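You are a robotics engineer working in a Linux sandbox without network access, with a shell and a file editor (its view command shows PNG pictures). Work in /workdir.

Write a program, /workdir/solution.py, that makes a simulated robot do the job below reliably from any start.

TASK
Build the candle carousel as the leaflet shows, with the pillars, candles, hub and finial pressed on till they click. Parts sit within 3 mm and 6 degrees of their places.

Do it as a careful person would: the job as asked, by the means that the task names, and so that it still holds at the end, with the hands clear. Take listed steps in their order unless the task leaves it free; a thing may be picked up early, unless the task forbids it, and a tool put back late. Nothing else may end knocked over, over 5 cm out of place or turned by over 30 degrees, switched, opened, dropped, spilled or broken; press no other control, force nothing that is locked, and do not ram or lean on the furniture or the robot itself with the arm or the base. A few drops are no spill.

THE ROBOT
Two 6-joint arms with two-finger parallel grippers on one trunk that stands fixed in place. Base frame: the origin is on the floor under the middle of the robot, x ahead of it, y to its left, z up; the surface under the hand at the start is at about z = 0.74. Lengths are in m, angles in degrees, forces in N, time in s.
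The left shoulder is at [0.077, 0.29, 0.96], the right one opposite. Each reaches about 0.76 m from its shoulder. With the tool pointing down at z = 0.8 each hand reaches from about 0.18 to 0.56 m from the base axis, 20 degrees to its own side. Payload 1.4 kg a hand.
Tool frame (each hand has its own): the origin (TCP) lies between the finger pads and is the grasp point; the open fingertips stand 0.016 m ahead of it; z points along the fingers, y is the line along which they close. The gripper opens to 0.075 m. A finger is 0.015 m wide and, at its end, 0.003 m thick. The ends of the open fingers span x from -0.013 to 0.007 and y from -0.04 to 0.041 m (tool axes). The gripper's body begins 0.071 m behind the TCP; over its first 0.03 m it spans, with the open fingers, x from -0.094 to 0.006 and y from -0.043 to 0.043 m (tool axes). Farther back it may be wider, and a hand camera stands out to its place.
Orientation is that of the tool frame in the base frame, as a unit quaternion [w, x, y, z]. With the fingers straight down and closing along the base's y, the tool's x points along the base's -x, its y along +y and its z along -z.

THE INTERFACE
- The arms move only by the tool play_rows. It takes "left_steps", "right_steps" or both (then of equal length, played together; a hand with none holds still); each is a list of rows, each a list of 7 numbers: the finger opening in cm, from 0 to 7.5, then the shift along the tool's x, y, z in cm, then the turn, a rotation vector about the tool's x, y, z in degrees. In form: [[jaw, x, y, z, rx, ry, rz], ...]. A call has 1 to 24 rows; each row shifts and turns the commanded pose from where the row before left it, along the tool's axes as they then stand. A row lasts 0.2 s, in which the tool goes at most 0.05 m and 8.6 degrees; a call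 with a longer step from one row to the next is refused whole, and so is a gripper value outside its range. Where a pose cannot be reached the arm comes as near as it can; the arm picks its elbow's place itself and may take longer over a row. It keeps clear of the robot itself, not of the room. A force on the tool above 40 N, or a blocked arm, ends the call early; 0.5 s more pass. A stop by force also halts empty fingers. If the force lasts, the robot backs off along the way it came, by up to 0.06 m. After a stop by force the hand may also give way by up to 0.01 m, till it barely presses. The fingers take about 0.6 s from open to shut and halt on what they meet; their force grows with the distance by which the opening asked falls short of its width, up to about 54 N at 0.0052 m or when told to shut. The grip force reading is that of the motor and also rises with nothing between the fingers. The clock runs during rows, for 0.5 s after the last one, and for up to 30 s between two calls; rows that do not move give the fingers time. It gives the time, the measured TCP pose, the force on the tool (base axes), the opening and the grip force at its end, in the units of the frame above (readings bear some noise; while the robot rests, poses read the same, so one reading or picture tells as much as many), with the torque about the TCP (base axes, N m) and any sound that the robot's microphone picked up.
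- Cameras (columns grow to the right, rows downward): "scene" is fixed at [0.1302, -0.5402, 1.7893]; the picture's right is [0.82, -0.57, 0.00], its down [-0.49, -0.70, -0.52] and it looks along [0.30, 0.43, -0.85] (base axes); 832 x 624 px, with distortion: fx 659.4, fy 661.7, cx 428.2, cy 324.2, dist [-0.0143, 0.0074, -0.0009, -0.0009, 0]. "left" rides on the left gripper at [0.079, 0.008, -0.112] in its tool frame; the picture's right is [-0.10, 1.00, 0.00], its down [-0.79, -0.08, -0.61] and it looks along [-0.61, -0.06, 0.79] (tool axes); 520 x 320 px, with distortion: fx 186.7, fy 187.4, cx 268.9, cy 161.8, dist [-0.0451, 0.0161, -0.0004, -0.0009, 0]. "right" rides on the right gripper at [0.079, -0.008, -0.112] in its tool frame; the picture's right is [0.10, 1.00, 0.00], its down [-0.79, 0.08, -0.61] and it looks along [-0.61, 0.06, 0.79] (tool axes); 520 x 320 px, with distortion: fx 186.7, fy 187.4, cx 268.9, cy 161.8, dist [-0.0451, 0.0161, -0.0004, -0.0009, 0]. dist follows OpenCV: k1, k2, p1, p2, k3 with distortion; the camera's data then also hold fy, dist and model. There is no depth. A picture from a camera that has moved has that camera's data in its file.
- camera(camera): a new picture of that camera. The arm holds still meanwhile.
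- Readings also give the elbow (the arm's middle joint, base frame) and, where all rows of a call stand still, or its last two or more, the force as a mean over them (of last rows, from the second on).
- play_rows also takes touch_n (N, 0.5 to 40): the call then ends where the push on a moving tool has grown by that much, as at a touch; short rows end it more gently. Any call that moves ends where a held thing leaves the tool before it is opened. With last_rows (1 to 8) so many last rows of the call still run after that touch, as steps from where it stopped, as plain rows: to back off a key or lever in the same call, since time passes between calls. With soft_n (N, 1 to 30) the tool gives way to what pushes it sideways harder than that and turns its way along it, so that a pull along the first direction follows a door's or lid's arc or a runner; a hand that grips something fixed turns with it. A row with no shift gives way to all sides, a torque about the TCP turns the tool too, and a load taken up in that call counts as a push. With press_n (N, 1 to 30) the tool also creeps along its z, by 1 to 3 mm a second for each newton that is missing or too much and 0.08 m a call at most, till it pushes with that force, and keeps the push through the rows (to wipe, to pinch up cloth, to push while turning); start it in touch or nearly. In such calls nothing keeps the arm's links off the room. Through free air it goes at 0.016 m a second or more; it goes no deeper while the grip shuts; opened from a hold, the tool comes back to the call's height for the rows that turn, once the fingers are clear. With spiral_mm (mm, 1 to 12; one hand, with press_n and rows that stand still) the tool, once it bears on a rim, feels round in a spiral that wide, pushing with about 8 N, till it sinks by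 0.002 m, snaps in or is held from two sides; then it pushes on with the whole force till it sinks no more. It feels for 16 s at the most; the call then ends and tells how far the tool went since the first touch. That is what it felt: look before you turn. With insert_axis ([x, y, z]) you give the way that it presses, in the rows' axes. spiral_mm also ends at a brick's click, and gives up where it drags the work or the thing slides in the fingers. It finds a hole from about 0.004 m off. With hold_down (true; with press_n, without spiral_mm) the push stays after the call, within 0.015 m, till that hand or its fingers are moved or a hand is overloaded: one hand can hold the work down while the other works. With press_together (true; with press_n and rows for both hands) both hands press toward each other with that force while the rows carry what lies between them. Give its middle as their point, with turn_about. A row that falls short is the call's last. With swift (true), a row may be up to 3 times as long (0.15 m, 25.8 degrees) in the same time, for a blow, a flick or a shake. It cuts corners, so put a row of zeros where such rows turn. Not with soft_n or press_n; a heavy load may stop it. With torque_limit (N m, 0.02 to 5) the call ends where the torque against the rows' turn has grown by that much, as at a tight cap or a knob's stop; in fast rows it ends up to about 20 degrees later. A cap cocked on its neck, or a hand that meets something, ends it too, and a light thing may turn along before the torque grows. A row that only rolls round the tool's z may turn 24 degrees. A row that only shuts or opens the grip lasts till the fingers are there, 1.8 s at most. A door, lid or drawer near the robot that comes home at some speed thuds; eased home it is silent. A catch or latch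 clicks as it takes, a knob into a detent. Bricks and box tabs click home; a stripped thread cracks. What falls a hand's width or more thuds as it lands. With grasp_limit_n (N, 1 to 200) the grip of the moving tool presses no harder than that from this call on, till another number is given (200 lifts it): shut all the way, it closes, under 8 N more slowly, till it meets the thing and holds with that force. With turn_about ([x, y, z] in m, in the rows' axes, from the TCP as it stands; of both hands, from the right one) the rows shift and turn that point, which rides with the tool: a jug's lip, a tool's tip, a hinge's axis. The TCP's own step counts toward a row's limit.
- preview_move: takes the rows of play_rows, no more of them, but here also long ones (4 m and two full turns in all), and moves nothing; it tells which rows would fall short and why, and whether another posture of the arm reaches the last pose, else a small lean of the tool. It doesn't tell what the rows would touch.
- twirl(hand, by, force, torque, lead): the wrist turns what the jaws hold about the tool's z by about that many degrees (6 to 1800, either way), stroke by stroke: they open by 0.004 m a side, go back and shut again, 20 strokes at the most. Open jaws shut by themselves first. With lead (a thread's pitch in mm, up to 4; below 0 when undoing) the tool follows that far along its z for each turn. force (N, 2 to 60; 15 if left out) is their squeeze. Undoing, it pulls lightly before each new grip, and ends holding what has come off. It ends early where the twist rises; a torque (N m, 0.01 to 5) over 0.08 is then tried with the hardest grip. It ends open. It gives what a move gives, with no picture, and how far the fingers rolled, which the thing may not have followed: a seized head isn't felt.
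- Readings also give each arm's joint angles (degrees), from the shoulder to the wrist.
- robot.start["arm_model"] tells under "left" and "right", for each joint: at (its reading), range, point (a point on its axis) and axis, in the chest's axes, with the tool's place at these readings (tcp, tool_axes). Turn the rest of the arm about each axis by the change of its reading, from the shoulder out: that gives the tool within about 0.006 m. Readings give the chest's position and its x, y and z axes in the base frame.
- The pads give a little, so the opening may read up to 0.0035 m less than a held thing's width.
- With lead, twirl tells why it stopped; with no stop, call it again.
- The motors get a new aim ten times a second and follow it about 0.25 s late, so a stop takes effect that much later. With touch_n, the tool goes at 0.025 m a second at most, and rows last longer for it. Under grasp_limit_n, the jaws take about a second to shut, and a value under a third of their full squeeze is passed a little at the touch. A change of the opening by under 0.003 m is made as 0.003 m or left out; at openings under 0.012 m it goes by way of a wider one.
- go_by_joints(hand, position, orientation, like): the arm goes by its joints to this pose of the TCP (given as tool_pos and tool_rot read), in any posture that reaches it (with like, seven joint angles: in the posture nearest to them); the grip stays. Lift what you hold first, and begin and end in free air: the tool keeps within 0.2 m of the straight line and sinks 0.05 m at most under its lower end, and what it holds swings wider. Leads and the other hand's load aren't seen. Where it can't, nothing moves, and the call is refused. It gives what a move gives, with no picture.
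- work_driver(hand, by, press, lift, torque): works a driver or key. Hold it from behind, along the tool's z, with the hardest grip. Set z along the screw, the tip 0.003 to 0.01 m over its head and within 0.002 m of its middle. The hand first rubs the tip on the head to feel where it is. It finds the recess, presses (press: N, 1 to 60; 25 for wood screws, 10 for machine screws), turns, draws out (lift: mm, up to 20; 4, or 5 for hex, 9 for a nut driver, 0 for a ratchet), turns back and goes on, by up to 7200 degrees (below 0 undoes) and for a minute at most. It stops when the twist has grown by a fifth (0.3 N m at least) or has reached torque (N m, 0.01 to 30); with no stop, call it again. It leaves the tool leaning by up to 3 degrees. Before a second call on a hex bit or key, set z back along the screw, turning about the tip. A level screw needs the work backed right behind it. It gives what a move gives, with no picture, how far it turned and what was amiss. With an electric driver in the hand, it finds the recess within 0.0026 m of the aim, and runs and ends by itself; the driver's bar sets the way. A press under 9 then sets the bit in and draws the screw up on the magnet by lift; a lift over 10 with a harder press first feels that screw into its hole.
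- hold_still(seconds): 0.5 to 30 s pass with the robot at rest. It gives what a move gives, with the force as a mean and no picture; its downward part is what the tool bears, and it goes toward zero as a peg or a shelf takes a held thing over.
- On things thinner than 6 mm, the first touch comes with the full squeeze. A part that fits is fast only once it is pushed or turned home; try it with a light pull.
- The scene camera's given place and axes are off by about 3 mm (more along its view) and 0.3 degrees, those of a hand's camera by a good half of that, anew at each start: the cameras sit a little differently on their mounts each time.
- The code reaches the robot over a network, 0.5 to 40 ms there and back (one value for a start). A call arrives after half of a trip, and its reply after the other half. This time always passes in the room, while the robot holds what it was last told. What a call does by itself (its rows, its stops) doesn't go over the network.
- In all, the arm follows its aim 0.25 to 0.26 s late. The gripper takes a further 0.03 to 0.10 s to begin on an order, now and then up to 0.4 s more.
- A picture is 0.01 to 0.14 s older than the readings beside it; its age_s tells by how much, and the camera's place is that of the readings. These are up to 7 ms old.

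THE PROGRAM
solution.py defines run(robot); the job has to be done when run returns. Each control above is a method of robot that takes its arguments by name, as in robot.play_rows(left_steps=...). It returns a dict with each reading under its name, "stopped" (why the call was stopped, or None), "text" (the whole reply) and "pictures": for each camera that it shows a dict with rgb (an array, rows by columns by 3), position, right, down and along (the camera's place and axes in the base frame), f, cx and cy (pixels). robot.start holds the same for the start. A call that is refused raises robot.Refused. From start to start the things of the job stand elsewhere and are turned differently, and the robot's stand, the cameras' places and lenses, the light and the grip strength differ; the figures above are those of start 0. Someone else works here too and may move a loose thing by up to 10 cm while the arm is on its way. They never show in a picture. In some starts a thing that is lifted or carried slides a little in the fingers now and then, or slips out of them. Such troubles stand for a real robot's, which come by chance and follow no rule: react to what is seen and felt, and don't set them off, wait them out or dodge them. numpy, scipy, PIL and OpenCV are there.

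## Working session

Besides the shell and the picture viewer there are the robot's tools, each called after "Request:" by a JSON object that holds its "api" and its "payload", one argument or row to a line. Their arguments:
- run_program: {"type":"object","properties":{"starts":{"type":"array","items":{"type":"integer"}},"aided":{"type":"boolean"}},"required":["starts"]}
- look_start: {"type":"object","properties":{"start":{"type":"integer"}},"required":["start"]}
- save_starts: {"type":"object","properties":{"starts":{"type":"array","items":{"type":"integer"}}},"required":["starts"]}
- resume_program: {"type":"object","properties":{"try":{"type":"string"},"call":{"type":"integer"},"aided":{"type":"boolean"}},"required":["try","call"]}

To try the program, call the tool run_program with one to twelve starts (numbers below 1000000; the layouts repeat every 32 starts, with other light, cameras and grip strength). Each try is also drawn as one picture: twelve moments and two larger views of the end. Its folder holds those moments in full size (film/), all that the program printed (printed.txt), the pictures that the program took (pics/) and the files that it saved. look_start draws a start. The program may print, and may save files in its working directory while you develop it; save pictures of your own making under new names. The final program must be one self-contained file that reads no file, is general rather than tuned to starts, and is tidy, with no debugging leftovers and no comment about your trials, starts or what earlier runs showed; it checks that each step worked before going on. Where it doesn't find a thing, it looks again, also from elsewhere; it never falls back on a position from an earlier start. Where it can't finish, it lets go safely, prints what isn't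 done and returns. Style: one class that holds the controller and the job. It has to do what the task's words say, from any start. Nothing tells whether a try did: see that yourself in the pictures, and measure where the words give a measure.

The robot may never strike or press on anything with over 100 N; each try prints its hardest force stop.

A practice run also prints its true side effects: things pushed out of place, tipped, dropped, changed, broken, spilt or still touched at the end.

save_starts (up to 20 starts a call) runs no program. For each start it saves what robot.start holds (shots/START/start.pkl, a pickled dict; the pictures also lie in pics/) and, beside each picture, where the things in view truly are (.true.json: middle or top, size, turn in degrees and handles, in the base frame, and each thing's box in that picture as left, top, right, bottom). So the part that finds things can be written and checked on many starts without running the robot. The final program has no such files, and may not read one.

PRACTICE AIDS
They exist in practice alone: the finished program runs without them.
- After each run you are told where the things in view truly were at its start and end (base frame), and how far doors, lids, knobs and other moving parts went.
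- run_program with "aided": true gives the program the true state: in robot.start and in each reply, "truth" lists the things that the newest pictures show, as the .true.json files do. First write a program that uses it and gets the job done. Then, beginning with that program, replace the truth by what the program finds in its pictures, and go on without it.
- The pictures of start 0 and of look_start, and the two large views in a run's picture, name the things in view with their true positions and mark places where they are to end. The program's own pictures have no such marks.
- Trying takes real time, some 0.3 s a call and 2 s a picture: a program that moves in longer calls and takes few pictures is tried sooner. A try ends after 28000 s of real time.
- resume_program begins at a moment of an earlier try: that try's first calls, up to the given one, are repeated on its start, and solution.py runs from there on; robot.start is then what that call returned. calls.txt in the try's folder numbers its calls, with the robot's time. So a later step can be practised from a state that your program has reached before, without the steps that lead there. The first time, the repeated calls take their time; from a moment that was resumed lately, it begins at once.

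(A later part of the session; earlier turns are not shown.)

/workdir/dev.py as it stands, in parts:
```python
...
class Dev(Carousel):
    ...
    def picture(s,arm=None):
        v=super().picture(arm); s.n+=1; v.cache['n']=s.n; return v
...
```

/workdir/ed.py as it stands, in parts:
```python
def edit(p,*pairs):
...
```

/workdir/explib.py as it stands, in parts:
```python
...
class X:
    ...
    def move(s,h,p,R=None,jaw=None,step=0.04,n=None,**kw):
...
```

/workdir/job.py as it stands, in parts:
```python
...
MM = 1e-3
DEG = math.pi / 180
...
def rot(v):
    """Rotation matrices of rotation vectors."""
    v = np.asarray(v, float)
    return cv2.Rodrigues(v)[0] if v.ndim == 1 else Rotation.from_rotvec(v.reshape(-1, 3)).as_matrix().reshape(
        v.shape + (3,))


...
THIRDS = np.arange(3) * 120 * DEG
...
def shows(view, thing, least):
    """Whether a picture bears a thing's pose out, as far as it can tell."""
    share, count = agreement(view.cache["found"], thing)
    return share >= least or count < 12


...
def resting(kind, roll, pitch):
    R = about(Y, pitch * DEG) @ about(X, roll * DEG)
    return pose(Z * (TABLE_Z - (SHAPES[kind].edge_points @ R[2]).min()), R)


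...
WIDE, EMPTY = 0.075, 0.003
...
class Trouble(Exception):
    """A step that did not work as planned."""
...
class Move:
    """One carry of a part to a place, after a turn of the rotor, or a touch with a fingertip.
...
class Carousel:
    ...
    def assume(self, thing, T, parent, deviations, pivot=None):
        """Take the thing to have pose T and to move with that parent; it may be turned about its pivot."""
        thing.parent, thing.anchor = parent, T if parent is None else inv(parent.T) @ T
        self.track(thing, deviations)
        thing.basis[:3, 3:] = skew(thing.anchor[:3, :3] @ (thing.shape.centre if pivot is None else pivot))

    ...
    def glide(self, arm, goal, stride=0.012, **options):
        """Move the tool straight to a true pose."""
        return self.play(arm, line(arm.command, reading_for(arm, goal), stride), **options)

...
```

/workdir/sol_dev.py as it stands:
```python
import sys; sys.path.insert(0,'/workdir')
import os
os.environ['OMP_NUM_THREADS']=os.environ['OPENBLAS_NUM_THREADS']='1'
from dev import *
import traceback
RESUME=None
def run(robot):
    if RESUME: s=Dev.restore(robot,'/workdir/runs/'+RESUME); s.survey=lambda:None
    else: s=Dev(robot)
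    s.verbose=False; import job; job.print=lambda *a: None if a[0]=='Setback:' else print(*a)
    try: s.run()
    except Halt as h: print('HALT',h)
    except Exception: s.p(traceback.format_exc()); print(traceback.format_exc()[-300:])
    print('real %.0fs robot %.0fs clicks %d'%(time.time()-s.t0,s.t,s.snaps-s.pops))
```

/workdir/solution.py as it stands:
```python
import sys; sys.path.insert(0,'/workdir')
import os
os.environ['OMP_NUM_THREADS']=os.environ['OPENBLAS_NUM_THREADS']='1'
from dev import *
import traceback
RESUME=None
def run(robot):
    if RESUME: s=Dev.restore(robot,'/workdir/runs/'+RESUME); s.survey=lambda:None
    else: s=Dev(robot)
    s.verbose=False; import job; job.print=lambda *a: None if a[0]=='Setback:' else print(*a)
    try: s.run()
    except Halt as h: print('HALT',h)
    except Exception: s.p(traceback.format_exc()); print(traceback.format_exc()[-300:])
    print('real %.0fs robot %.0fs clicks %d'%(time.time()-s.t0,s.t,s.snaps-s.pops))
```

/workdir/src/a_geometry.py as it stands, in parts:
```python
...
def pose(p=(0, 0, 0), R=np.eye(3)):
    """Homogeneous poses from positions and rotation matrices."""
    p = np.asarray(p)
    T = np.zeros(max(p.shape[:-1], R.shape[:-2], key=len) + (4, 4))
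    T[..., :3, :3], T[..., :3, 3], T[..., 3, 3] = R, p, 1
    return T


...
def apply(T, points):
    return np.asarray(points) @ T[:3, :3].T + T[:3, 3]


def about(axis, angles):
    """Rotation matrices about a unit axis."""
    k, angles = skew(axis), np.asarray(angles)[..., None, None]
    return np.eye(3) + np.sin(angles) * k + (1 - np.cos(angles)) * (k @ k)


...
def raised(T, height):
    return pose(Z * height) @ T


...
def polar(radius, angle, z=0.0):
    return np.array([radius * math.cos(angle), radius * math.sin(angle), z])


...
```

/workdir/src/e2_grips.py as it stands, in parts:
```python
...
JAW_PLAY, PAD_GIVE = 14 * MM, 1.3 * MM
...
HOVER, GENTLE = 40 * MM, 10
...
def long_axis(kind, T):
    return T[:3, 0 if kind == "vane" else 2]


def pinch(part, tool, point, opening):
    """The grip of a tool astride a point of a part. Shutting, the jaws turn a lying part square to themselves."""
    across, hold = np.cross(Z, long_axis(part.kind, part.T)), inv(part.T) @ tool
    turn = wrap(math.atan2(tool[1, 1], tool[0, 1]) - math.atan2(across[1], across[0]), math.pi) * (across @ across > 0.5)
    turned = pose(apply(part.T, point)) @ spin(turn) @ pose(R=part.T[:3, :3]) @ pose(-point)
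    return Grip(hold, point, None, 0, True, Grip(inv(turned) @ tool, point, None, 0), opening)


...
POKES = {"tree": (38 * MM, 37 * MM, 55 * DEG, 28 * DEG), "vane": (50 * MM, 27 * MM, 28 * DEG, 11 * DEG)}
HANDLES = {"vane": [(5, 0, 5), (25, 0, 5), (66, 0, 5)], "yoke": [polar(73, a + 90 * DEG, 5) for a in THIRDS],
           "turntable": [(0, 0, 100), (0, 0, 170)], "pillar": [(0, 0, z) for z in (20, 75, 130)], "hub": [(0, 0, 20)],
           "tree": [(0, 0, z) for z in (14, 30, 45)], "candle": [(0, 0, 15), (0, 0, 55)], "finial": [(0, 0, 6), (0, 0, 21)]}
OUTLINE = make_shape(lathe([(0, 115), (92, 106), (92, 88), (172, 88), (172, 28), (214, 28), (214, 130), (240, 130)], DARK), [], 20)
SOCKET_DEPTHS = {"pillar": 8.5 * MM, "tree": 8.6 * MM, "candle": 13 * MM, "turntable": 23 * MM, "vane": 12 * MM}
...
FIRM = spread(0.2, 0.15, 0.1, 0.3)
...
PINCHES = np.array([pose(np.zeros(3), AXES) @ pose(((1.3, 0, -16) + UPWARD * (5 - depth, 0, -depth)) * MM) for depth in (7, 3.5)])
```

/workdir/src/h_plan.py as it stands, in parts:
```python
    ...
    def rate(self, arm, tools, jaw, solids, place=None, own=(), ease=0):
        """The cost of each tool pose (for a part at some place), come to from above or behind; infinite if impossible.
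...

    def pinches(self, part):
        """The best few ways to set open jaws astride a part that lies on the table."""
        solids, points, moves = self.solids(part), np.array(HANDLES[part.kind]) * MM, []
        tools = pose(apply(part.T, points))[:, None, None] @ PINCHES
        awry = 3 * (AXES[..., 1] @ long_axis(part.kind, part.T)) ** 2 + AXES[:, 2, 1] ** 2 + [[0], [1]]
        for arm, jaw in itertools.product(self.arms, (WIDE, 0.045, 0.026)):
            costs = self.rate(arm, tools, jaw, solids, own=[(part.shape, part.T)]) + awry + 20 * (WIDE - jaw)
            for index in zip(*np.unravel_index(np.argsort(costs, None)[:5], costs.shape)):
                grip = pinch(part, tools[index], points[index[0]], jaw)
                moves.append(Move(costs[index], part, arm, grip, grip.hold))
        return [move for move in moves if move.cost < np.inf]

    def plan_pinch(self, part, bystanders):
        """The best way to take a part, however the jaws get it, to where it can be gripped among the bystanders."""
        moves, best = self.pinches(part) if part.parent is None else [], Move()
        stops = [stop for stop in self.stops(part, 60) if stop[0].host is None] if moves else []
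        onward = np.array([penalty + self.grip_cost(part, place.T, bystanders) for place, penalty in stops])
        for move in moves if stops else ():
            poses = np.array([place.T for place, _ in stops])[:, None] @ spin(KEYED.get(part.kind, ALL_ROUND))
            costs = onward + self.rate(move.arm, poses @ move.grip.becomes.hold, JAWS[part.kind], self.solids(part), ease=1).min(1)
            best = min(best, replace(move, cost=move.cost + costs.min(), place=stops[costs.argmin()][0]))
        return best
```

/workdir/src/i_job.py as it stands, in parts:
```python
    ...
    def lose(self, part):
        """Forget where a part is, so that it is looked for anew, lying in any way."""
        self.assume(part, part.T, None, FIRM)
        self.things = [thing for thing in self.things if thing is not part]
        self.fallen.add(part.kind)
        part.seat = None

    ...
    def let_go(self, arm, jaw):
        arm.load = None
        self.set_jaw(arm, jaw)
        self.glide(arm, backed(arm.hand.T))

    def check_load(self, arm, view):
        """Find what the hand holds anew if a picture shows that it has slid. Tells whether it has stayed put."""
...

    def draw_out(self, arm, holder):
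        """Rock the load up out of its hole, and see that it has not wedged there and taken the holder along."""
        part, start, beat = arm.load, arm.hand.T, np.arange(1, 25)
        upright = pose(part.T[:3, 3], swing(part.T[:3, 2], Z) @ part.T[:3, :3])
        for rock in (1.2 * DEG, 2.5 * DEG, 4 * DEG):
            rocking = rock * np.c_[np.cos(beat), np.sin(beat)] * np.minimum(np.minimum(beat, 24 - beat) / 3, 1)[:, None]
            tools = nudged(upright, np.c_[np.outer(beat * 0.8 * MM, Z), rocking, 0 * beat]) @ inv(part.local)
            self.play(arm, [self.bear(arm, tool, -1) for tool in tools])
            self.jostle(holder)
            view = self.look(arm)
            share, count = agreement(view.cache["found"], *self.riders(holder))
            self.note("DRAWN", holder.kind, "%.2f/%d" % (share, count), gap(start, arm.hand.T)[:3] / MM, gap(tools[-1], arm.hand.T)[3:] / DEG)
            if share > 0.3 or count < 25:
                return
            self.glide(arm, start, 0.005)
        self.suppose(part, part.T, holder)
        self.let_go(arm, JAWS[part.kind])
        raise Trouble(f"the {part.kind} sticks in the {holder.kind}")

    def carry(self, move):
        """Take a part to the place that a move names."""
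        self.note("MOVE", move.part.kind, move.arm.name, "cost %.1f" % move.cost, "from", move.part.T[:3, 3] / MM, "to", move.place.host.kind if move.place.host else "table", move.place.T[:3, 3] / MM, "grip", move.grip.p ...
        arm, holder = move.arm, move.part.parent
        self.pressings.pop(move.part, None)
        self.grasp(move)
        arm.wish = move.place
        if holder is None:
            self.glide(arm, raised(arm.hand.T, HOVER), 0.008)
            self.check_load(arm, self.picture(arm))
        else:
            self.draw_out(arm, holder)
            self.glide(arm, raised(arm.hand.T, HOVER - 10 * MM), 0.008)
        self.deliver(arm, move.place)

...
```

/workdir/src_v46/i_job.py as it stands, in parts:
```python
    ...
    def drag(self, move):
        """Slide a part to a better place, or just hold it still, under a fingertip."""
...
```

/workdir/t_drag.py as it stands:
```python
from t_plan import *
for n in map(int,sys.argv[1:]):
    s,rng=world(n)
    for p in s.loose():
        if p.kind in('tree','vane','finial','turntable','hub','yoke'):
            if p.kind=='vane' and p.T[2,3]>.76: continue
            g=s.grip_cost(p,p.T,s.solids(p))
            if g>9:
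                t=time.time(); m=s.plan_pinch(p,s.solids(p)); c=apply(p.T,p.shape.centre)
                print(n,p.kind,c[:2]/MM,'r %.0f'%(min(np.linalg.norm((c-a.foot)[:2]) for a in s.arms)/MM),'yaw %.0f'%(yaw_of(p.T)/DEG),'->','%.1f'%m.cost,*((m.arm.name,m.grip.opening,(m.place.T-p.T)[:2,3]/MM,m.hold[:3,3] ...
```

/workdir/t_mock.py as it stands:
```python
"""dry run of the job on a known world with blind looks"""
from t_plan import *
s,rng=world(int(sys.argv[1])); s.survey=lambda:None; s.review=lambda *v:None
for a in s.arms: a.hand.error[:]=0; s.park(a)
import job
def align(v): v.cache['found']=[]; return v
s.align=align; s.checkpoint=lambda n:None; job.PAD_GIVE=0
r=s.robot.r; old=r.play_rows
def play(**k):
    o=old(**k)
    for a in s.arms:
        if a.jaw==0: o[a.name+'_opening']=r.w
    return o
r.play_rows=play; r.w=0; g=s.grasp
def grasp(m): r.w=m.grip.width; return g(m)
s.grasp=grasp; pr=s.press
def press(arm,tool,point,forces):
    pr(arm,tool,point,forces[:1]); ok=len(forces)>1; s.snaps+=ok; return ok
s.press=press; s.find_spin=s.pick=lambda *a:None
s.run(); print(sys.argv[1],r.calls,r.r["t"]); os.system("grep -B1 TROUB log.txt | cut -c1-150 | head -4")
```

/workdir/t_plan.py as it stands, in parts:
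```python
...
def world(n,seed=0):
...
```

View /workdir/v/m.png

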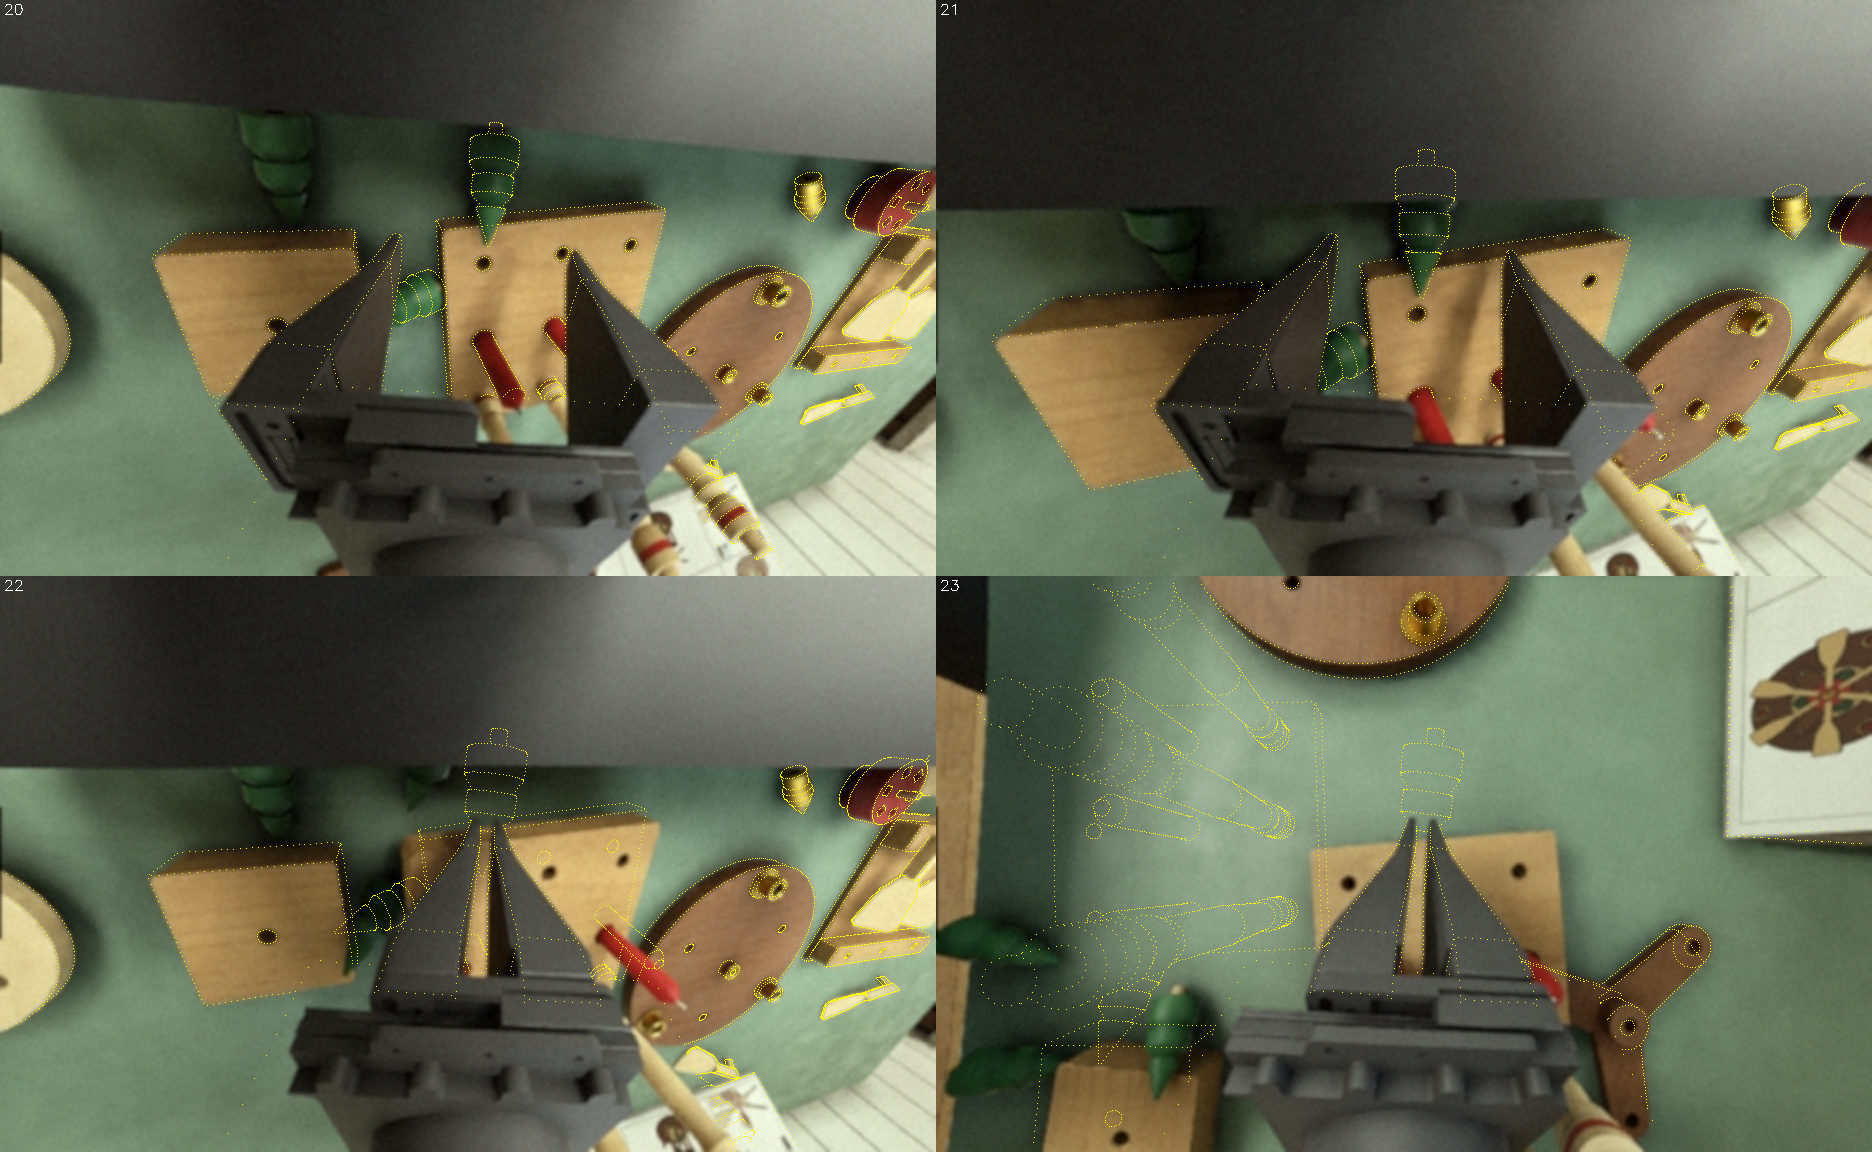

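```bash
cd /workdir && export OMP_NUM_THREADS=1 && grep -n "def shows" -A8 src/d*.py && grep -n "def agreement" -A10 src/d*.py && python3 - <<'E'
from ed import edit
edit('e2_grips.py',
(('HANDLES = {',"OUTLINE ="),'''# Points at which the parts can be pinched, in mm, and how much it matters there that the jaws come square.
HANDLES = {"vane": [(7, 0, 5.4, 14), (22, 0, 5.4, 4), (66, 0, 5.4, 10)], "hub": [(0, 0, 20, 4)],
           "yoke": [(*polar(73, a + 90 * DEG, 5), 4) for a in THIRDS], "turntable": [(0, 0, 100, 4), (0, 0, 170, 4)],
           "tree": [(0, 0, 15, 8), (0, 0, 30, 4), (0, 0, 45, 14)], "pillar": [(0, 0, z, 4) for z in (25, 75, 125)],
           "candle": [(0, 0, 20, 4), (0, 0, 50, 4)], "finial": [(0, 0, 7, 12), (0, 0, 20, 5)]}
'''))
edit('h_plan.py',
(("    def pinches(self, part):","    def plan_pinch("),'''    def pinches(self, part):
        """The best few ways to set open jaws astride a part on the table, with nothing else between them."""
        solids, handles, moves = self.solids(part), np.array(HANDLES[part.kind]), []
        points = handles[:, :3] * MM
        for leaning in [np.zeros(3), *self.rng.normal(0, 4 * DEG, (8, 3))]:
            tools = pose(apply(part.T, points), rot(leaning))[:, None, None] @ PINCHES
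            awry = handles[:, 3, None, None] * (tools[..., :3, 1] @ long_axis(part.kind, part.T)) ** 2 + [[0], [2]]
            for arm in self.arms:
                costs = self.rate(arm, tools, JAW_PLAY, solids) / 2 + awry + tools[..., 2, 1] ** 2
                able = np.argsort(costs, None)[:min(np.isfinite(costs).sum(), 1500)]
                for jaw in (WIDE, 0.045, 0.026):
                    totals = costs.flat[able] + 15 * (WIDE - jaw) + self.rate(
                        arm, tools.reshape(-1, 4, 4)[able], jaw, solids, own=[(part.shape, part.T)]) / 2
                    for k in np.argsort(totals)[:min(np.isfinite(totals).sum(), 4)]:
                        index = np.unravel_index(able[k], costs.shape)
                        grip = pinch(part, tools[index], points[index[0]], jaw)
                        moves.append(Move(totals[k], part, arm, grip, grip.hold))
            if moves and min(moves).cost < 5:
                break
        return sorted(moves)[:12]

'''))
edit('i_job.py',
('''        if holder is None:
            self.glide(arm, raised(arm.hand.T, HOVER), 0.008)
            self.check_load(arm, self.picture(arm))
''','''        if holder is None:
            self.lift(arm, move.grip.width is not None)
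'''),
("    def draw_out(self, arm, holder):",'''    def lift(self, arm, sure):
        """Raise the load off the table. Unless the jaws' gap has made sure what it is, a picture has to."""
        part, start = arm.load, arm.hand.T
        self.glide(arm, raised(start, HOVER if sure else HOVER / 2), 0.008)
        view = self.picture(arm)
        self.check_load(arm, view)
        if not sure and not shows(view, part, 0.35):
            self.glide(arm, raised(start, -6 * MM), 0.005)
            self.let_go(arm, arm.opening + JAW_PLAY)
            self.lose(part)
            raise Trouble(f"the jaws do not seem to hold the {part.kind}")

    def draw_out(self, arm, holder):'''))
E
python3 build.py; cat > t_far.py <<'E'
from t_plan import *
s,rng=world(0); v=[t for t in s.things if t.kind=='vane' and t.T[2,3]<.76][0]; s.things=[v]; a=s.arms[0]
def put(x,y,h):
    T=pose((0,0,0),about(Z,h*DEG))@resting('vane',-30,8); T[:2,3]+=np.array([x,y])*MM-apply(T,np.array([.052,0,0]))[:2]; s.assume(v,T,None,FIRM); return T
for nm,x,y,h in (('9',772,422,132),('35',768,370,-93),('57',807,405,94),('16',846,394,-165),('51',776,295,95)):
    T=put(x,y,h); t=time.time(); P=s.pinches(v)
    print(nm,'%.1fs'%(time.time()-t),len(P),*['%.1f x%d j%d %s|'%(m.cost,m.grip.point[0]/MM,m.grip.opening/MM,m.hold[:3,1].round(1)) for m in P[:3]],flush=True)
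E
python3 t_far.py > /tmp/a.txt & python3 t_drag.py 0 4 10 21 24 25; wait; cat /tmp/a.txt
```

```text
src/d_fit.py:133:def shows(view, thing, least):
src/d_fit.py-134-    """Whether a picture bears a thing's pose out, as far as it can tell."""
src/d_fit.py-135-    share, count = agreement(view.cache["found"], thing)
src/d_fit.py-136-    return share >= least or count < 12
src/d_fit.py-137-
src/d_fit.py-138-
src/d_fit.py-139-def best_turn(view, found, degrees):
src/d_fit.py-140-    """The turn of the camera about its own axes at which the outlines meet most edges."""
src/d_fit.py-141-    local = [apply(inv(view.T) @ o.thing.T, o.points) for o in found]
src/d_fit.py:126:def agreement(found, *things):
src/d_fit.py-127-    """The share of edge samples (of some things, or of all) that lie on a fitting edge, and how many there are."""
src/d_fit.py-128-    hits = [o.trust * (np.abs(o.offsets) < 1.0) for o in found if not things or o.thing in things]
src/d_fit.py-129-    hits = np.concatenate(hits) if hits else np.zeros(0)
src/d_fit.py-130-    return (float(hits.mean()) if len(hits) else 0.0), len(hits)
src/d_fit.py-131-
src/d_fit.py-132-
src/d_fit.py-133-def shows(view, thing, least):
src/d_fit.py-134-    """Whether a picture bears a thing's pose out, as far as it can tell."""
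src/d_fit.py-135-    share, count = agreement(view.cache["found"], thing)
src/d_fit.py-136-    return share >= least or count < 12
0 vane [699.7 361.9] r 643 yaw -95 -> 9.6 left 0.026 [-404.   106.9] [ 5.2 -7.8  9.7] [-0.1  0.5  0.9] then 1.0 3.9s
4 vane [683.7  61.1] r 668 yaw -88 -> 9.1 left 0.026 [-360.6   69.6] [17.5 -7.5  9.7] [-0.   0.5  0.9] then 0.9 3.1s
10 tree [192.9 -98.9] r 241 yaw 54 -> 10.4 right 0.075 [ 197.4 -322.4] [-8.9  0.5 28. ] [ 0.1 -0.6 -0.8] then 1.0 7.1s
21 tree [ 181.2 -287. ] r 122 yaw 29 -> 12.5 right 0.026 [256.5  93. ] [-10.4   5.7  49.2] [ 0.5  0.9 -0. ] then 1.0 8.1s
24 yoke [ 790.9 -344.4] r 732 yaw -39 -> 13.4 right 0.075 [-199.1    7.2] [-68.4 -43.6  15. ] [-0.8  0.6 -0. ] then 1.9 3.7s
25 vane [648.7 218.2] r 594 yaw -80 -> 7.2 left 0.045 [-268.   243.9] [ 3.8 -5.9 11.9] [ 0.1 -0.8 -0.6] then 0.8 3.3s
9 0.6s 12 5.2 x7 j26 [ 0.  -0.9  0.3]| 5.3 x7 j26 [-0.  -0.9  0.4]| 5.3 x7 j26 [-0.1 -0.9  0.4]|
35 0.8s 12 5.4 x7 j26 [-0.1  0.2  1. ]| 5.4 x7 j26 [-0.2  0.2  1. ]| 5.5 x7 j26 [-0.2  0.1  1. ]|
57 0.6s 12 5.8 x7 j26 [ 0.2 -0.9  0.5]| 5.9 x7 j26 [ 0.2 -0.9  0.5]| 6.0 x7 j26 [ 0.2 -0.9  0.5]|
16 0.3s 0
51 0.1s 4 4.7 x7 j26 [ 0.1 -0.9  0.3]| 4.8 x7 j26 [-0.   0.9 -0.4]| 5.2 x7 j26 [ 0.2 -0.9  0.4]|
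```

```bash
cd /workdir && export OMP_NUM_THREADS=1 && cp sol_dev.py solution.py && (timeout 500 python3 t_mock.py 25 2>&1 | tail -5)
```

```text
    ~~~~~~~~~^^^^^^^
  File "/workdir/job.py", line 1364, in read
    finger.anchor = pose(sign * arm.opening / 2 * Y)
                         ~~~~~^~~~~~~~~~~~~
TypeError: unsupported operand type(s) for *: 'int' and 'NoneType'
```

```bash
cd /workdir && cat t_mock.py
```

```text
"""dry run of the job on a known world with blind looks"""
from t_plan import *
s,rng=world(int(sys.argv[1])); s.survey=lambda:None; s.review=lambda *v:None
for a in s.arms: a.hand.error[:]=0; s.park(a)
import job
def align(v): v.cache['found']=[]; return v
s.align=align; s.checkpoint=lambda n:None; job.PAD_GIVE=0
r=s.robot.r; old=r.play_rows
def play(**k):
    o=old(**k)
    for a in s.arms:
        if a.jaw==0: o[a.name+'_opening']=r.w
    return o
r.play_rows=play; r.w=0; g=s.grasp
def grasp(m): r.w=m.grip.width; return g(m)
s.grasp=grasp; pr=s.press
def press(arm,tool,point,forces):
    pr(arm,tool,point,forces[:1]); ok=len(forces)>1; s.snaps+=ok; return ok
s.press=press; s.find_spin=s.pick=lambda *a:None
s.run(); print(sys.argv[1],r.calls,r.r["t"]); os.system("grep -B1 TROUB log.txt | cut -c1-150 | head -4")
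```

```bash
cd /workdir && export OMP_NUM_THREADS=1 && sed -i 's/r.w=m.grip.width;/r.w=m.grip.width or .009;/' t_mock.py && (timeout 550 python3 t_mock.py 25 2>&1 | tail -5 > /tmp/a.txt &  timeout 550 python3 t_mock.py 10 2>&1 | tail -5; wait; cat /tmp/a.txt)
```

```text
All parts are built in.
10 457 718.3000000000005
All parts are built in.
25 421 638.8999999999999
```

Request:
{"api": "run_program", "payload": {
  "starts": [8,10,17,18,19,20,22,23,24,25],
  "aided": true
}}

```text
start 8: the program ran to its end; ended at 1301 s after 889 calls; force stops 0; side effects: none; picture: runs/049_start8/film.png
truly, at the start (base frame, m): carousel base middle [0.409, 0.11, 0.756], turned -87.0 degrees; turntable middle [0.361, -0.447, 0.83], turned -131.0 degrees; fir tree middle [0.215, -0.084, 0.771], turned -114.0 degrees; fir tree middle [0.212, -0.282, 0.771], turned 27.0 degrees; fir tree middle [0.451, -0.139, 0.771], turned 135.0 degrees; three-armed yoke middle [0.587, -0.309, 0.752], turned -16.0 degrees; vane middle [0.415, 0.56, 0.747], turned -106.0 degrees; vane middle [0.34, 0.39, 0.767], turned 0.0 degrees; vane middle [0.34, 0.315, 0.767], turned 0.0 degrees; vane middle [0.203, 0.335, 0.744], turned -66.0 degrees; vane middle [0.577, 0.485, 0.747], turned 65.0 degrees; vane middle [0.631, 0.295, 0.747], turned 43.0 degrees; pillar middle [0.38, -0.1, 0.825], turned -87.0 degrees; candle middle [0.325, -0.103, 0.783], turned -87.0 degrees; pillar middle [0.383, -0.152, 0.825], turned -87.0 degrees; candle middle [0.328, -0.155, 0.783], turned -87.0 degrees
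truly, at the end (base frame, m): carousel base middle [0.405, 0.113, 0.756], turned -87.0 degrees; turntable middle [0.405, 0.113, 0.844], turned -22.0 degrees; fir tree middle [0.384, 0.14, 0.801], turned -55.0 degrees; fir tree middle [0.438, 0.118, 0.801], turned -91.0 degrees; fir tree middle [0.392, 0.081, 0.801], turned 40.0 degrees; three-armed yoke middle [0.395, 0.128, 0.901], turned 33.0 degrees; vane middle [0.342, 0.145, 0.962], turned 153.0 degrees; vane middle [0.401, 0.184, 0.962], turned 93.0 degrees; vane middle [0.346, 0.074, 0.962], turned -147.0 degrees; vane middle [0.409, 0.042, 0.962], turned -87.0 degrees; vane middle [0.464, 0.152, 0.962], turned 33.0 degrees; vane middle [0.468, 0.081, 0.962], turned -27.0 degrees; pillar middle [0.372, 0.048, 0.823], turned -67.0 degrees; candle middle [0.307, 0.108, 0.797], turned -89.0 degrees; pillar middle [0.478, 0.117, 0.823], turned -171.0 degrees; candle middle [0.449, 0.2, 0.797], turned -94.0 degrees
All parts are built in.
real 1413s robot 1301s clicks 8

start 10: the program ran to its end; ended at 1320 s after 882 calls; force stops 0; side effects: none; picture: runs/049_start10/film.png
truly, at the start (base frame, m): carousel base middle [0.423, 0.157, 0.756], turned -85.0 degrees; turntable middle [0.289, -0.372, 0.83], turned -80.0 degrees; fir tree middle [0.263, 0.118, 0.771], turned -148.0 degrees; fir tree middle [0.206, 0.061, 0.771], turned -3.0 degrees; fir tree middle [0.187, -0.107, 0.751], turned -126.0 degrees; three-armed yoke middle [0.567, -0.221, 0.752], turned -109.0 degrees; vane middle [0.529, 0.375, 0.747], turned -94.0 degrees; vane middle [0.34, 0.44, 0.767], turned 0.0 degrees; vane middle [0.299, 0.318, 0.75], turned 5.0 degrees; vane middle [0.384, 0.63, 0.747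], turned -69.0 degrees; vane middle [0.237, 0.478, 0.747], turned 101.0 degrees; vane middle [0.553, 0.525, 0.747], turned 11.0 degrees; pillar middle [0.36, -0.025, 0.825], turned -81.0 degrees; candle middle [0.306, -0.034, 0.783], turned -81.0 degrees; pillar middle [0.369, -0.076, 0.825], turned -81.0 degrees; candle middle [0.315, -0.085, 0.783], turned -81.0 degrees
truly, at the end (base frame, m): carousel base middle [0.423, 0.157, 0.756], turned -85.0 degrees; turntable middle [0.423, 0.157, 0.844], turned -64.0 degrees; fir tree middle [0.426, 0.191, 0.801], turned -69.0 degrees; fir tree middle [0.392, 0.142, 0.802], turned 147.0 degrees; fir tree middle [0.451, 0.138, 0.802], turned -126.0 degrees; three-armed yoke middle [0.442, 0.159, 0.901], turned -85.0 degrees; vane middle [0.369, 0.111, 0.962], turned -139.0 degrees; vane middle [0.356, 0.18, 0.962], turned 161.0 degrees; vane middle [0.49, 0.134, 0.962], turned -19.0 degrees; vane middle [0.41, 0.226, 0.962], turned 101.0 degrees; vane middle [0.477, 0.203, 0.962], turned 41.0 degrees; vane middle [0.437, 0.087, 0.962], turned -79.0 degrees; pillar middle [0.392, 0.091, 0.823], turned -31.0 degrees; candle middle [0.479, 0.076, 0.797], turned -5.0 degrees; pillar middle [0.496, 0.163, 0.823], turned 173.0 degrees; candle middle [0.465, 0.245, 0.797], turned -26.0 degrees
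All parts are built in.
real 1328s robot 1320s clicks 8

start 17: the program ran to its end; ended at 1104 s after 856 calls; force stops 0; side effects: none; picture: runs/049_start17/film.png
truly, at the start (base frame, m): carousel base middle [0.47, 0.096, 0.756], turned -94.0 degrees; turntable middle [0.388, -0.373, 0.83], turned 156.0 degrees; fir tree middle [0.26, -0.034, 0.771], turned -55.0 degrees; fir tree middle [0.268, -0.095, 0.771], turned 60.0 degrees; fir tree middle [0.488, -0.065, 0.771], turned 45.0 degrees; three-armed yoke middle [0.619, -0.224, 0.752], turned -39.0 degrees; vane middle [0.269, 0.393, 0.747], turned 120.0 degrees; vane middle [0.417, 0.573, 0.747], turned -173.0 degrees; vane middle [0.429, 0.294, 0.751], turned -105.0 degrees; vane middle [0.635, 0.53, 0.747], turned 20.0 degrees; vane middle [0.54, 0.39, 0.767], turned 0.0 degrees; vane middle [0.563, 0.3, 0.747], turned -136.0 degrees; pillar middle [0.423, -0.078, 0.825], turned -90.0 degrees; candle middle [0.368, -0.078, 0.783], turned -90.0 degrees; pillar middle [0.423, -0.13, 0.825], turned -90.0 degrees; candle middle [0.368, -0.13, 0.783], turned -90.0 degrees
truly, at the end (base frame, m): carousel base middle [0.471, 0.096, 0.756], turned -94.0 degrees; turntable middle [0.471, 0.097, 0.844], turned -110.0 degrees; fir tree middle [0.438, 0.108, 0.801], turned 122.0 degrees; fir tree middle [0.497, 0.118, 0.801], turned 33.0 degrees; fir tree middle [0.476, 0.063, 0.802], turned -7.0 degrees; three-armed yoke middle [0.463, 0.113, 0.901], turned 26.0 degrees; vane middle [0.402, 0.115, 0.962], turned 165.0 degrees; vane middle [0.52, 0.147, 0.962], turned 45.0 degrees; vane middle [0.539, 0.079, 0.962], turned -15.0 degrees; vane middle [0.421, 0.046, 0.962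], turned -135.0 degrees; vane middle [0.489, 0.028, 0.962], turned -75.0 degrees; vane middle [0.452, 0.165, 0.962], turned 105.0 degrees; pillar middle [0.544, 0.091, 0.823], turned -124.0 degrees; candle middle [0.525, 0.178, 0.797], turned -109.0 degrees; pillar middle [0.439, 0.162, 0.823], turned -74.0 degrees; candle middle [0.373, 0.103, 0.797], turned -69.0 degrees
All parts are built in.
real 1168s robot 1104s clicks 8

start 18: the program ran to its end; ended at 1182 s after 835 calls; force stops 0; side effects: none; picture: runs/049_start18/film.png
truly, at the start (base frame, m): carousel base middle [0.472, 0.011, 0.756], turned -91.0 degrees; turntable middle [0.364, -0.433, 0.844], turned -110.0 degrees; fir tree middle [0.277, -0.045, 0.771], turned 74.0 degrees; fir tree middle [0.257, -0.308, 0.771], turned -110.0 degrees; fir tree middle [0.621, -0.18, 0.771], turned -124.0 degrees; three-armed yoke middle [0.577, -0.365, 0.752], turned 172.0 degrees; vane middle [0.257, 0.236, 0.747], turned -97.0 degrees; vane middle [0.415, 0.472, 0.751], turned 90.0 degrees; vane middle [0.375, 0.238, 0.767], turned 0.0 degrees; vane middle [0.574, 0.375, 0.747], turned -61.0 degrees; vane middle [0.395, 0.34, 0.755], turned -69.0 degrees; vane middle [0.609, 0.197, 0.747], turned 170.0 degrees; pillar middle [0.408, -0.188, 0.825], turned -92.0 degrees; candle middle [0.353, -0.186, 0.783], turned -92.0 degrees; pillar middle [0.406, -0.24, 0.825], turned -92.0 degrees; candle middle [0.351, -0.238, 0.783], turned -92.0 degrees
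truly, at the end (base frame, m): carousel base middle [0.471, 0.012, 0.756], turned -91.0 degrees; turntable middle [0.471, 0.011, 0.844], turned 100.0 degrees; fir tree middle [0.46, -0.021, 0.802], turned 146.0 degrees; fir tree middle [0.449, 0.038, 0.801], turned 155.0 degrees; three-armed yoke middle [0.489, 0.011, 0.901], turned -91.0 degrees; vane middle [0.442, 0.076, 0.961], turned 115.0 degrees; vane middle [0.43, -0.046, 0.962], turned -125.0 degrees; vane middle [0.542, 0.005, 0.962], turned -5.0 degrees; vane middle [0.401, 0.019, 0.962], turned 175.0 degrees; vane middle [0.501, -0.053, 0.962], turned -65.0 degrees; vane middle [0.512, 0.069, 0.962], turned 55.0 degrees; pillar middle [0.544, 0.01, 0.823], turned -109.0 degrees; candle middle [0.373, 0.013, 0.797], turned -22.0 degrees; pillar middle [0.434, -0.051, 0.823], turned -43.0 degrees; candle middle [0.522, 0.095, 0.797], turned -83.0 degrees; pillar middle [0.436, 0.075, 0.823], turned -109.0 degrees
All parts are built in.
real 1280s robot 1182s clicks 8

start 19: the program ran to its end; ended at 1230 s after 826 calls; force stops 0; side effects: carousel vane0 is still touched; picture: runs/049_start19/film.png
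truly, at the start (base frame, m): carousel base middle [0.559, -0.004, 0.756], turned -96.0 degrees; turntable middle [0.443, -0.436, 0.844], turned -126.0 degrees; fir tree middle [0.365, -0.119, 0.771], turned -95.0 degrees; fir tree middle [0.321, -0.035, 0.771], turned -122.0 degrees; fir tree middle [0.577, -0.16, 0.771], turned -178.0 degrees; three-armed yoke middle [0.646, -0.403, 0.752], turned -105.0 degrees; vane middle [0.44, 0.365, 0.767], turned 0.0 degrees; vane middle [0.444, 0.251, 0.755], turned 82.0 degrees; vane middle [0.316, 0.194, 0.747], turned -87.0 degrees; vane middle [0.455, 0.485, 0.747], turned 136.0 degrees; vane middle [0.698, 0.357, 0.747], turned 14.0 degrees; vane middle [0.63, 0.208, 0.747], turned -151.0 degrees; pillar middle [0.475, -0.176, 0.825], turned -87.0 degrees; candle middle [0.42, -0.179, 0.783], turned -87.0 degrees; pillar middle [0.478, -0.228, 0.825], turned -87.0 degrees; candle middle [0.423, -0.231, 0.783], turned -87.0 degrees
truly, at the end (base frame, m): carousel base middle [0.557, -0.004, 0.756], turned -97.0 degrees; turntable middle [0.556, -0.003, 0.845], turned -158.0 degrees; fir tree middle [0.544, 0.028, 0.801], turned -99.0 degrees; fir tree middle [0.59, -0.008, 0.802], turned 132.0 degrees; fir tree middle [0.535, -0.03, 0.802], turned 102.0 degrees; three-armed yoke middle [0.575, -0.005, 0.901], turned -97.0 degrees; vane middle [0.391, 0.162, 0.794], turned -90.0 degrees; vane middle [0.627, 0.0, 0.962], turned 1.0 degrees; vane middle [0.519, 0.058, 0.961], turned 121.0 degrees; vane middle [0.59, 0.06, 0.961], turned 61.0 degrees; vane middle [0.777, 0.296, 0.747], turned 94.0 degrees; vane middle [0.485, -0.004, 0.962], turned -179.0 degrees; pillar middle [0.629, -0.013, 0.823], turned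 -15.0 degrees; candle middle [0.594, -0.094, 0.797], turned -71.0 degrees; pillar middle [0.512, -0.062, 0.823], turned -48.0 degrees; candle middle [0.616, 0.074, 0.797], turned -102.0 degrees
HALT ('TROUBLE', Trouble('the vane would not go in'))
real 1342s robot 1230s clicks 7

start 20: the program ran to its end; ended at 932 s after 576 calls; force stops 0; side effects: none; picture: runs/049_start20/film.png
truly, at the start (base frame, m): carousel base middle [0.513, 0.17, 0.756], turned -100.0 degrees; turntable middle [0.323, -0.274, 0.844], turned 156.0 degrees; fir tree middle [0.288, 0.192, 0.771], turned -16.0 degrees; fir tree middle [0.494, -0.012, 0.771], turned -174.0 degrees; fir tree middle [0.601, -0.018, 0.771], turned 168.0 degrees; three-armed yoke middle [0.704, -0.183, 0.752], turned 89.0 degrees; vane middle [0.332, 0.609, 0.747], turned 152.0 degrees; vane middle [0.409, 0.42, 0.755], turned 180.0 degrees; vane middle [0.39, 0.365, 0.767], turned 0.0 degrees; vane middle [0.54, 0.515, 0.767], turned 0.0 degrees; vane middle [0.604, 0.373, 0.747], turned 162.0 degrees; vane middle [0.485, 0.61, 0.747], turned 32.0 degrees; pillar middle [0.412, -0.026, 0.825], turned -96.0 degrees; candle middle [0.358, -0.021, 0.783], turned -96.0 degrees; pillar middle [0.407, -0.078, 0.825], turned -96.0 degrees; candle middle [0.353, -0.073, 0.783], turned -96.0 degrees
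truly, at the end (base frame, m): carousel base middle [0.513, 0.17, 0.756], turned -100.0 degrees; turntable middle [0.513, 0.17, 0.844], turned 108.0 degrees; fir tree middle [0.488, 0.192, 0.801], turned -108.0 degrees; fir tree middle [0.507, 0.136, 0.801], turned -166.0 degrees; three-armed yoke middle [0.502, 0.156, 0.901], turned 140.0 degrees; vane middle [0.443, 0.16, 0.961], turned -172.0 degrees; vane middle [0.409, 0.42, 0.755], turned 180.0 degrees; vane middle [0.39, 0.365, 0.767], turned 0.0 degrees; vane middle [0.54, 0.515, 0.767], turned 0.0 degrees; vane middle [0.604, 0.373, 0.747], turned 162.0 degrees; vane middle [0.485, 0.609, 0.747], turned 32.0 degrees; pillar middle [0.585, 0.157, 0.823], turned -58.0 degrees; candle middle [0.576, 0.245, 0.797], turned -72.0 degrees; pillar middle [0.488, 0.238, 0.823], turned -89.0 degrees; candle middle [0.417, 0.187, 0.797], turned -81.0 degrees; pillar middle [0.466, 0.114, 0.823], turned -17.0 degrees
HALT ('TROUBLE', Trouble('the rotor cannot be turned'))
real 1312s robot 833s clicks 7

start 22: the program ran to its end; ended at 1127 s after 756 calls; force stops 0; side effects: none; picture: runs/049_start22/film.png
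truly, at the start (base frame, m): carousel base middle [0.478, 0.035, 0.756], turned 2.0 degrees; turntable middle [0.323, -0.527, 0.838], turned -78.0 degrees; fir tree middle [0.52, -0.222, 0.771], turned -143.0 degrees; fir tree middle [0.231, -0.012, 0.771], turned 20.0 degrees; fir tree middle [0.372, -0.124, 0.771], turned -133.0 degrees; three-armed yoke middle [0.645, -0.361, 0.752], turned -167.0 degrees; vane middle [0.371, 0.43, 0.751], turned 71.0 degrees; vane middle [0.367, 0.336, 0.767], turned -15.0 degrees; vane middle [0.305, 0.193, 0.757], turned 85.0 degrees; vane middle [0.602, 0.338, 0.747], turned -29.0 degrees; vane middle [0.254, 0.242, 0.747], turned 113.0 degrees; vane middle [0.586, 0.22, 0.747], turned 4.0 degrees; pillar middle [0.407, -0.202, 0.825], turned -95.0 degrees; candle middle [0.352, -0.197, 0.783], turned -95.0 degrees; pillar middle [0.402, -0.254, 0.825], turned -95.0 degrees; candle middle [0.348, -0.249, 0.783], turned -95.0 degrees
truly, at the end (base frame, m): carousel base middle [0.478, 0.035, 0.756], turned 2.0 degrees; turntable middle [0.477, 0.035, 0.844], turned -32.0 degrees; fir tree middle [0.459, 0.006, 0.801], turned -132.0 degrees; fir tree middle [0.511, 0.035, 0.802], turned 69.0 degrees; fir tree middle [0.461, 0.065, 0.801], turned -136.0 degrees; three-armed yoke middle [0.493, 0.026, 0.901], turned -118.0 degrees; vane middle [0.548, 0.039, 0.962], turned 3.0 degrees; vane middle [0.407, 0.031, 0.962], turned -177.0 degrees; vane middle [0.438, 0.094, 0.962], turned 123.0 degrees; vane middle [0.516, -0.024, 0.962], turned -57.0 degrees; vane middle [0.509, 0.098, 0.962], turned 63.0 degrees; vane middle [0.445, -0.028, 0.962], turned -117.0 degrees; pillar middle [0.542, 0.001, 0.823], turned -3.0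 degrees; candle middle [0.561, 0.087, 0.797], turned -113.0 degrees; pillar middle [0.475, 0.108, 0.823], turned -83.0 degrees; candle middle [0.391, 0.081, 0.797], turned -124.0 degrees
All parts are built in.
real 1355s robot 1127s clicks 8

start 23: the program ran to its end; ended at 1195 s after 788 calls; force stops 0; side effects: none; picture: runs/049_start23/film.png
truly, at the start (base frame, m): carousel base middle [0.413, 0.067, 0.756], turned -93.0 degrees; turntable middle [0.556, -0.153, 0.838], turned -72.0 degrees; fir tree middle [0.323, -0.407, 0.771], turned -3.0 degrees; fir tree middle [0.207, -0.153, 0.771], turned 159.0 degrees; fir tree middle [0.437, -0.125, 0.771], turned 71.0 degrees; three-armed yoke middle [0.591, -0.349, 0.752], turned -103.0 degrees; vane middle [0.264, 0.442, 0.747], turned 37.0 degrees; vane middle [0.246, 0.265, 0.747], turned 96.0 degrees; vane middle [0.334, 0.253, 0.767], turned -1.0 degrees; vane middle [0.585, 0.485, 0.747], turned -111.0 degrees; vane middle [0.555, 0.275, 0.747], turned -40.0 degrees; vane middle [0.582, 0.044, 0.747], turned -97.0 degrees; pillar middle [0.396, -0.116, 0.825], turned -85.0 degrees; candle middle [0.342, -0.121, 0.783], turned -85.0 degrees; pillar middle [0.401, -0.168, 0.825], turned -85.0 degrees; candle middle [0.346, -0.173, 0.783], turned -85.0 degrees
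truly, at the end (base frame, m): carousel base middle [0.413, 0.067, 0.756], turned -93.0 degrees; turntable middle [0.413, 0.067, 0.844], turned -6.0 degrees; fir tree middle [0.385, 0.087, 0.801], turned -62.0 degrees; fir tree middle [0.41, 0.033, 0.802], turned 80.0 degrees; fir tree middle [0.444, 0.081, 0.801], turned 162.0 degrees; three-armed yoke middle [0.432, 0.066, 0.901], turned -93.0 degrees; vane middle [0.352, 0.104, 0.962], turned 149.0 degrees; vane middle [0.475, 0.101, 0.962], turned 29.0 degrees; vane middle [0.415, 0.138, 0.962], turned 89.0 degrees; vane middle [0.411, -0.004, 0.962], turned -91.0 degrees; vane middle [0.474, 0.03, 0.962], turned -31.0 degrees; vane middle [0.351, 0.033, 0.962], turned -151.0 degrees; pillar middle [0.486, 0.063, 0.823], turned -129.0 degrees; candle middle [0.466, 0.149, 0.797], turned -102.0 degrees; pillar middle [0.373, 0.006, 0.823], turned -30.0 degrees; candle middle [0.315, 0.072, 0.797], turned 11.0 degrees
All parts are built in.
real 1366s robot 1195s clicks 8

start 24: the program ran to its end; ended at 1363 s after 862 calls; force stops 0; side effects: carousel vane0 on the floor; carousel vane1 on the floor; picture: runs/049_start24/film.png
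truly, at the start (base frame, m): carousel base middle [0.547, -0.003, 0.756], turned -83.0 degrees; turntable middle [0.483, -0.424, 0.844], turned -107.0 degrees; fir tree middle [0.681, -0.217, 0.771], turned 157.0 degrees; fir tree middle [0.322, -0.16, 0.771], turned -6.0 degrees; fir tree middle [0.322, -0.412, 0.771], turned 168.0 degrees; three-armed yoke middle [0.79, -0.352, 0.752], turned -39.0 degrees; vane middle [0.431, 0.361, 0.753], turned 77.0 degrees; vane middle [0.31, 0.207, 0.744], turned -57.0 degrees; vane middle [0.44, 0.215, 0.767], turned 0.0 degrees; vane middle [0.566, 0.484, 0.747], turned -171.0 degrees; vane middle [0.697, 0.301, 0.747], turned 31.0 degrees; vane middle [0.59, 0.215, 0.767], turned 0.0 degrees; pillar middle [0.474, -0.172, 0.825], turned -89.0 degrees; candle middle [0.419, -0.174, 0.783], turned -89.0 degrees; pillar middle [0.475, -0.224, 0.825], turned -89.0 degrees; candle middle [0.42, -0.226, 0.783], turned -89.0 degrees
truly, at the end (base frame, m): carousel base middle [0.547, -0.003, 0.756], turned -83.0 degrees; turntable middle [0.548, -0.002, 0.845], turned -146.0 degrees; fir tree middle [0.581, 0.0, 0.801], turned -114.0 degrees; fir tree middle [0.533, -0.033, 0.802], turned 90.0 degrees; three-armed yoke middle [0.536, 0.012, 0.901], turned 37.0 degrees; vane middle [0.21, 0.125, 0.009], turned -56.0 degrees; vane middle [0.27, 0.677, 0.007], turned 94.0 degrees; vane middle [0.548, -0.074, 0.961], turned -90.0 degrees; vane middle [0.61, 0.032, 0.961], turned 30.0 degrees; vane middle [0.487, 0.032, 0.962], turned 150.0 degrees; vane middle [0.61, -0.038, 0.961], turned -30.0 degrees; pillar middle [0.619, 0.007, 0.823], turned -111.0 degrees; candle middle [0.585, 0.088, 0.797], turned -97.0 degrees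; pillar middle [0.503, 0.056, 0.823], turned -108.0 degrees; candle middle [0.45, -0.015, 0.797], turned -55.0 degrees; pillar middle [0.519, -0.07, 0.823], turned -40.0 degrees
Not done: 2 x vane not built in, 1 x finial not built in
real 1423s robot 1363s clicks 7

start 25: the program ran to its end; ended at 1132 s after 749 calls; force stops 3, the hardest at 40 N; side effects: none; picture: runs/049_start25/film.png
truly, at the start (base frame, m): carousel base middle [0.51, 0.092, 0.756], turned -89.0 degrees; turntable middle [0.458, -0.414, 0.83], turned -10.0 degrees; fir tree middle [0.532, -0.088, 0.771], turned 162.0 degrees; fir tree middle [0.318, -0.219, 0.771], turned -29.0 degrees; fir tree middle [0.326, -0.263, 0.771], turned 180.0 degrees; three-armed yoke middle [0.721, -0.209, 0.752], turned 114.0 degrees; vane middle [0.523, 0.601, 0.747], turned 103.0 degrees; vane middle [0.448, 0.373, 0.767], turned -2.0 degrees; vane middle [0.445, 0.298, 0.767], turned -2.0 degrees; vane middle [0.732, 0.456, 0.747], turned 22.0 degrees; vane middle [0.648, 0.221, 0.747], turned -80.0 degrees; vane middle [0.637, 0.342, 0.747], turned -27.0 degrees; pillar middle [0.446, -0.065, 0.825], turned -88.0 degrees; candle middle [0.391, -0.067, 0.783], turned -88.0 degrees; pillar middle [0.448, -0.117, 0.825], turned -88.0 degrees; candle middle [0.393, -0.118, 0.783], turned -88.0 degrees
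truly, at the end (base frame, m): carousel base middle [0.51, 0.092, 0.756], turned -89.0 degrees; turntable middle [0.51, 0.093, 0.845], turned -146.0 degrees; fir tree middle [0.544, 0.095, 0.802], turned -73.0 degrees; fir tree middle [0.495, 0.061, 0.802], turned 140.0 degrees; fir tree middle [0.49, 0.12, 0.801], turned 65.0 degrees; three-armed yoke middle [0.501, 0.077, 0.901], turned 151.0 degrees; vane middle [0.44, 0.076, 0.961], turned -166.0 degrees; vane middle [0.46, 0.144, 0.961], turned 134.0 degrees; vane middle [0.452, 0.448, 0.767], turned -2.0 degrees; vane middle [0.791, 0.402, 0.747], turned 79.0 degrees; vane middle [0.601, 0.228, 0.749], turned -32.0 degrees; vane middle [0.49, 0.025, 0.962], turned -106.0 degrees; pillar middle [0.474, 0.029, 0.823], turned -42.0 degrees; candle middle [0.56, 0.008, 0.797], turned -62.0 degrees; pillar middle [0.583, 0.093, 0.823], turned -157.0 degrees; candle middle [0.412, 0.091, 0.797], turned -62.0 degrees
HALT ('TROUBLE', Trouble('something keeps the jaws from the vane'))
real 1334s robot 1132s clicks 7
```

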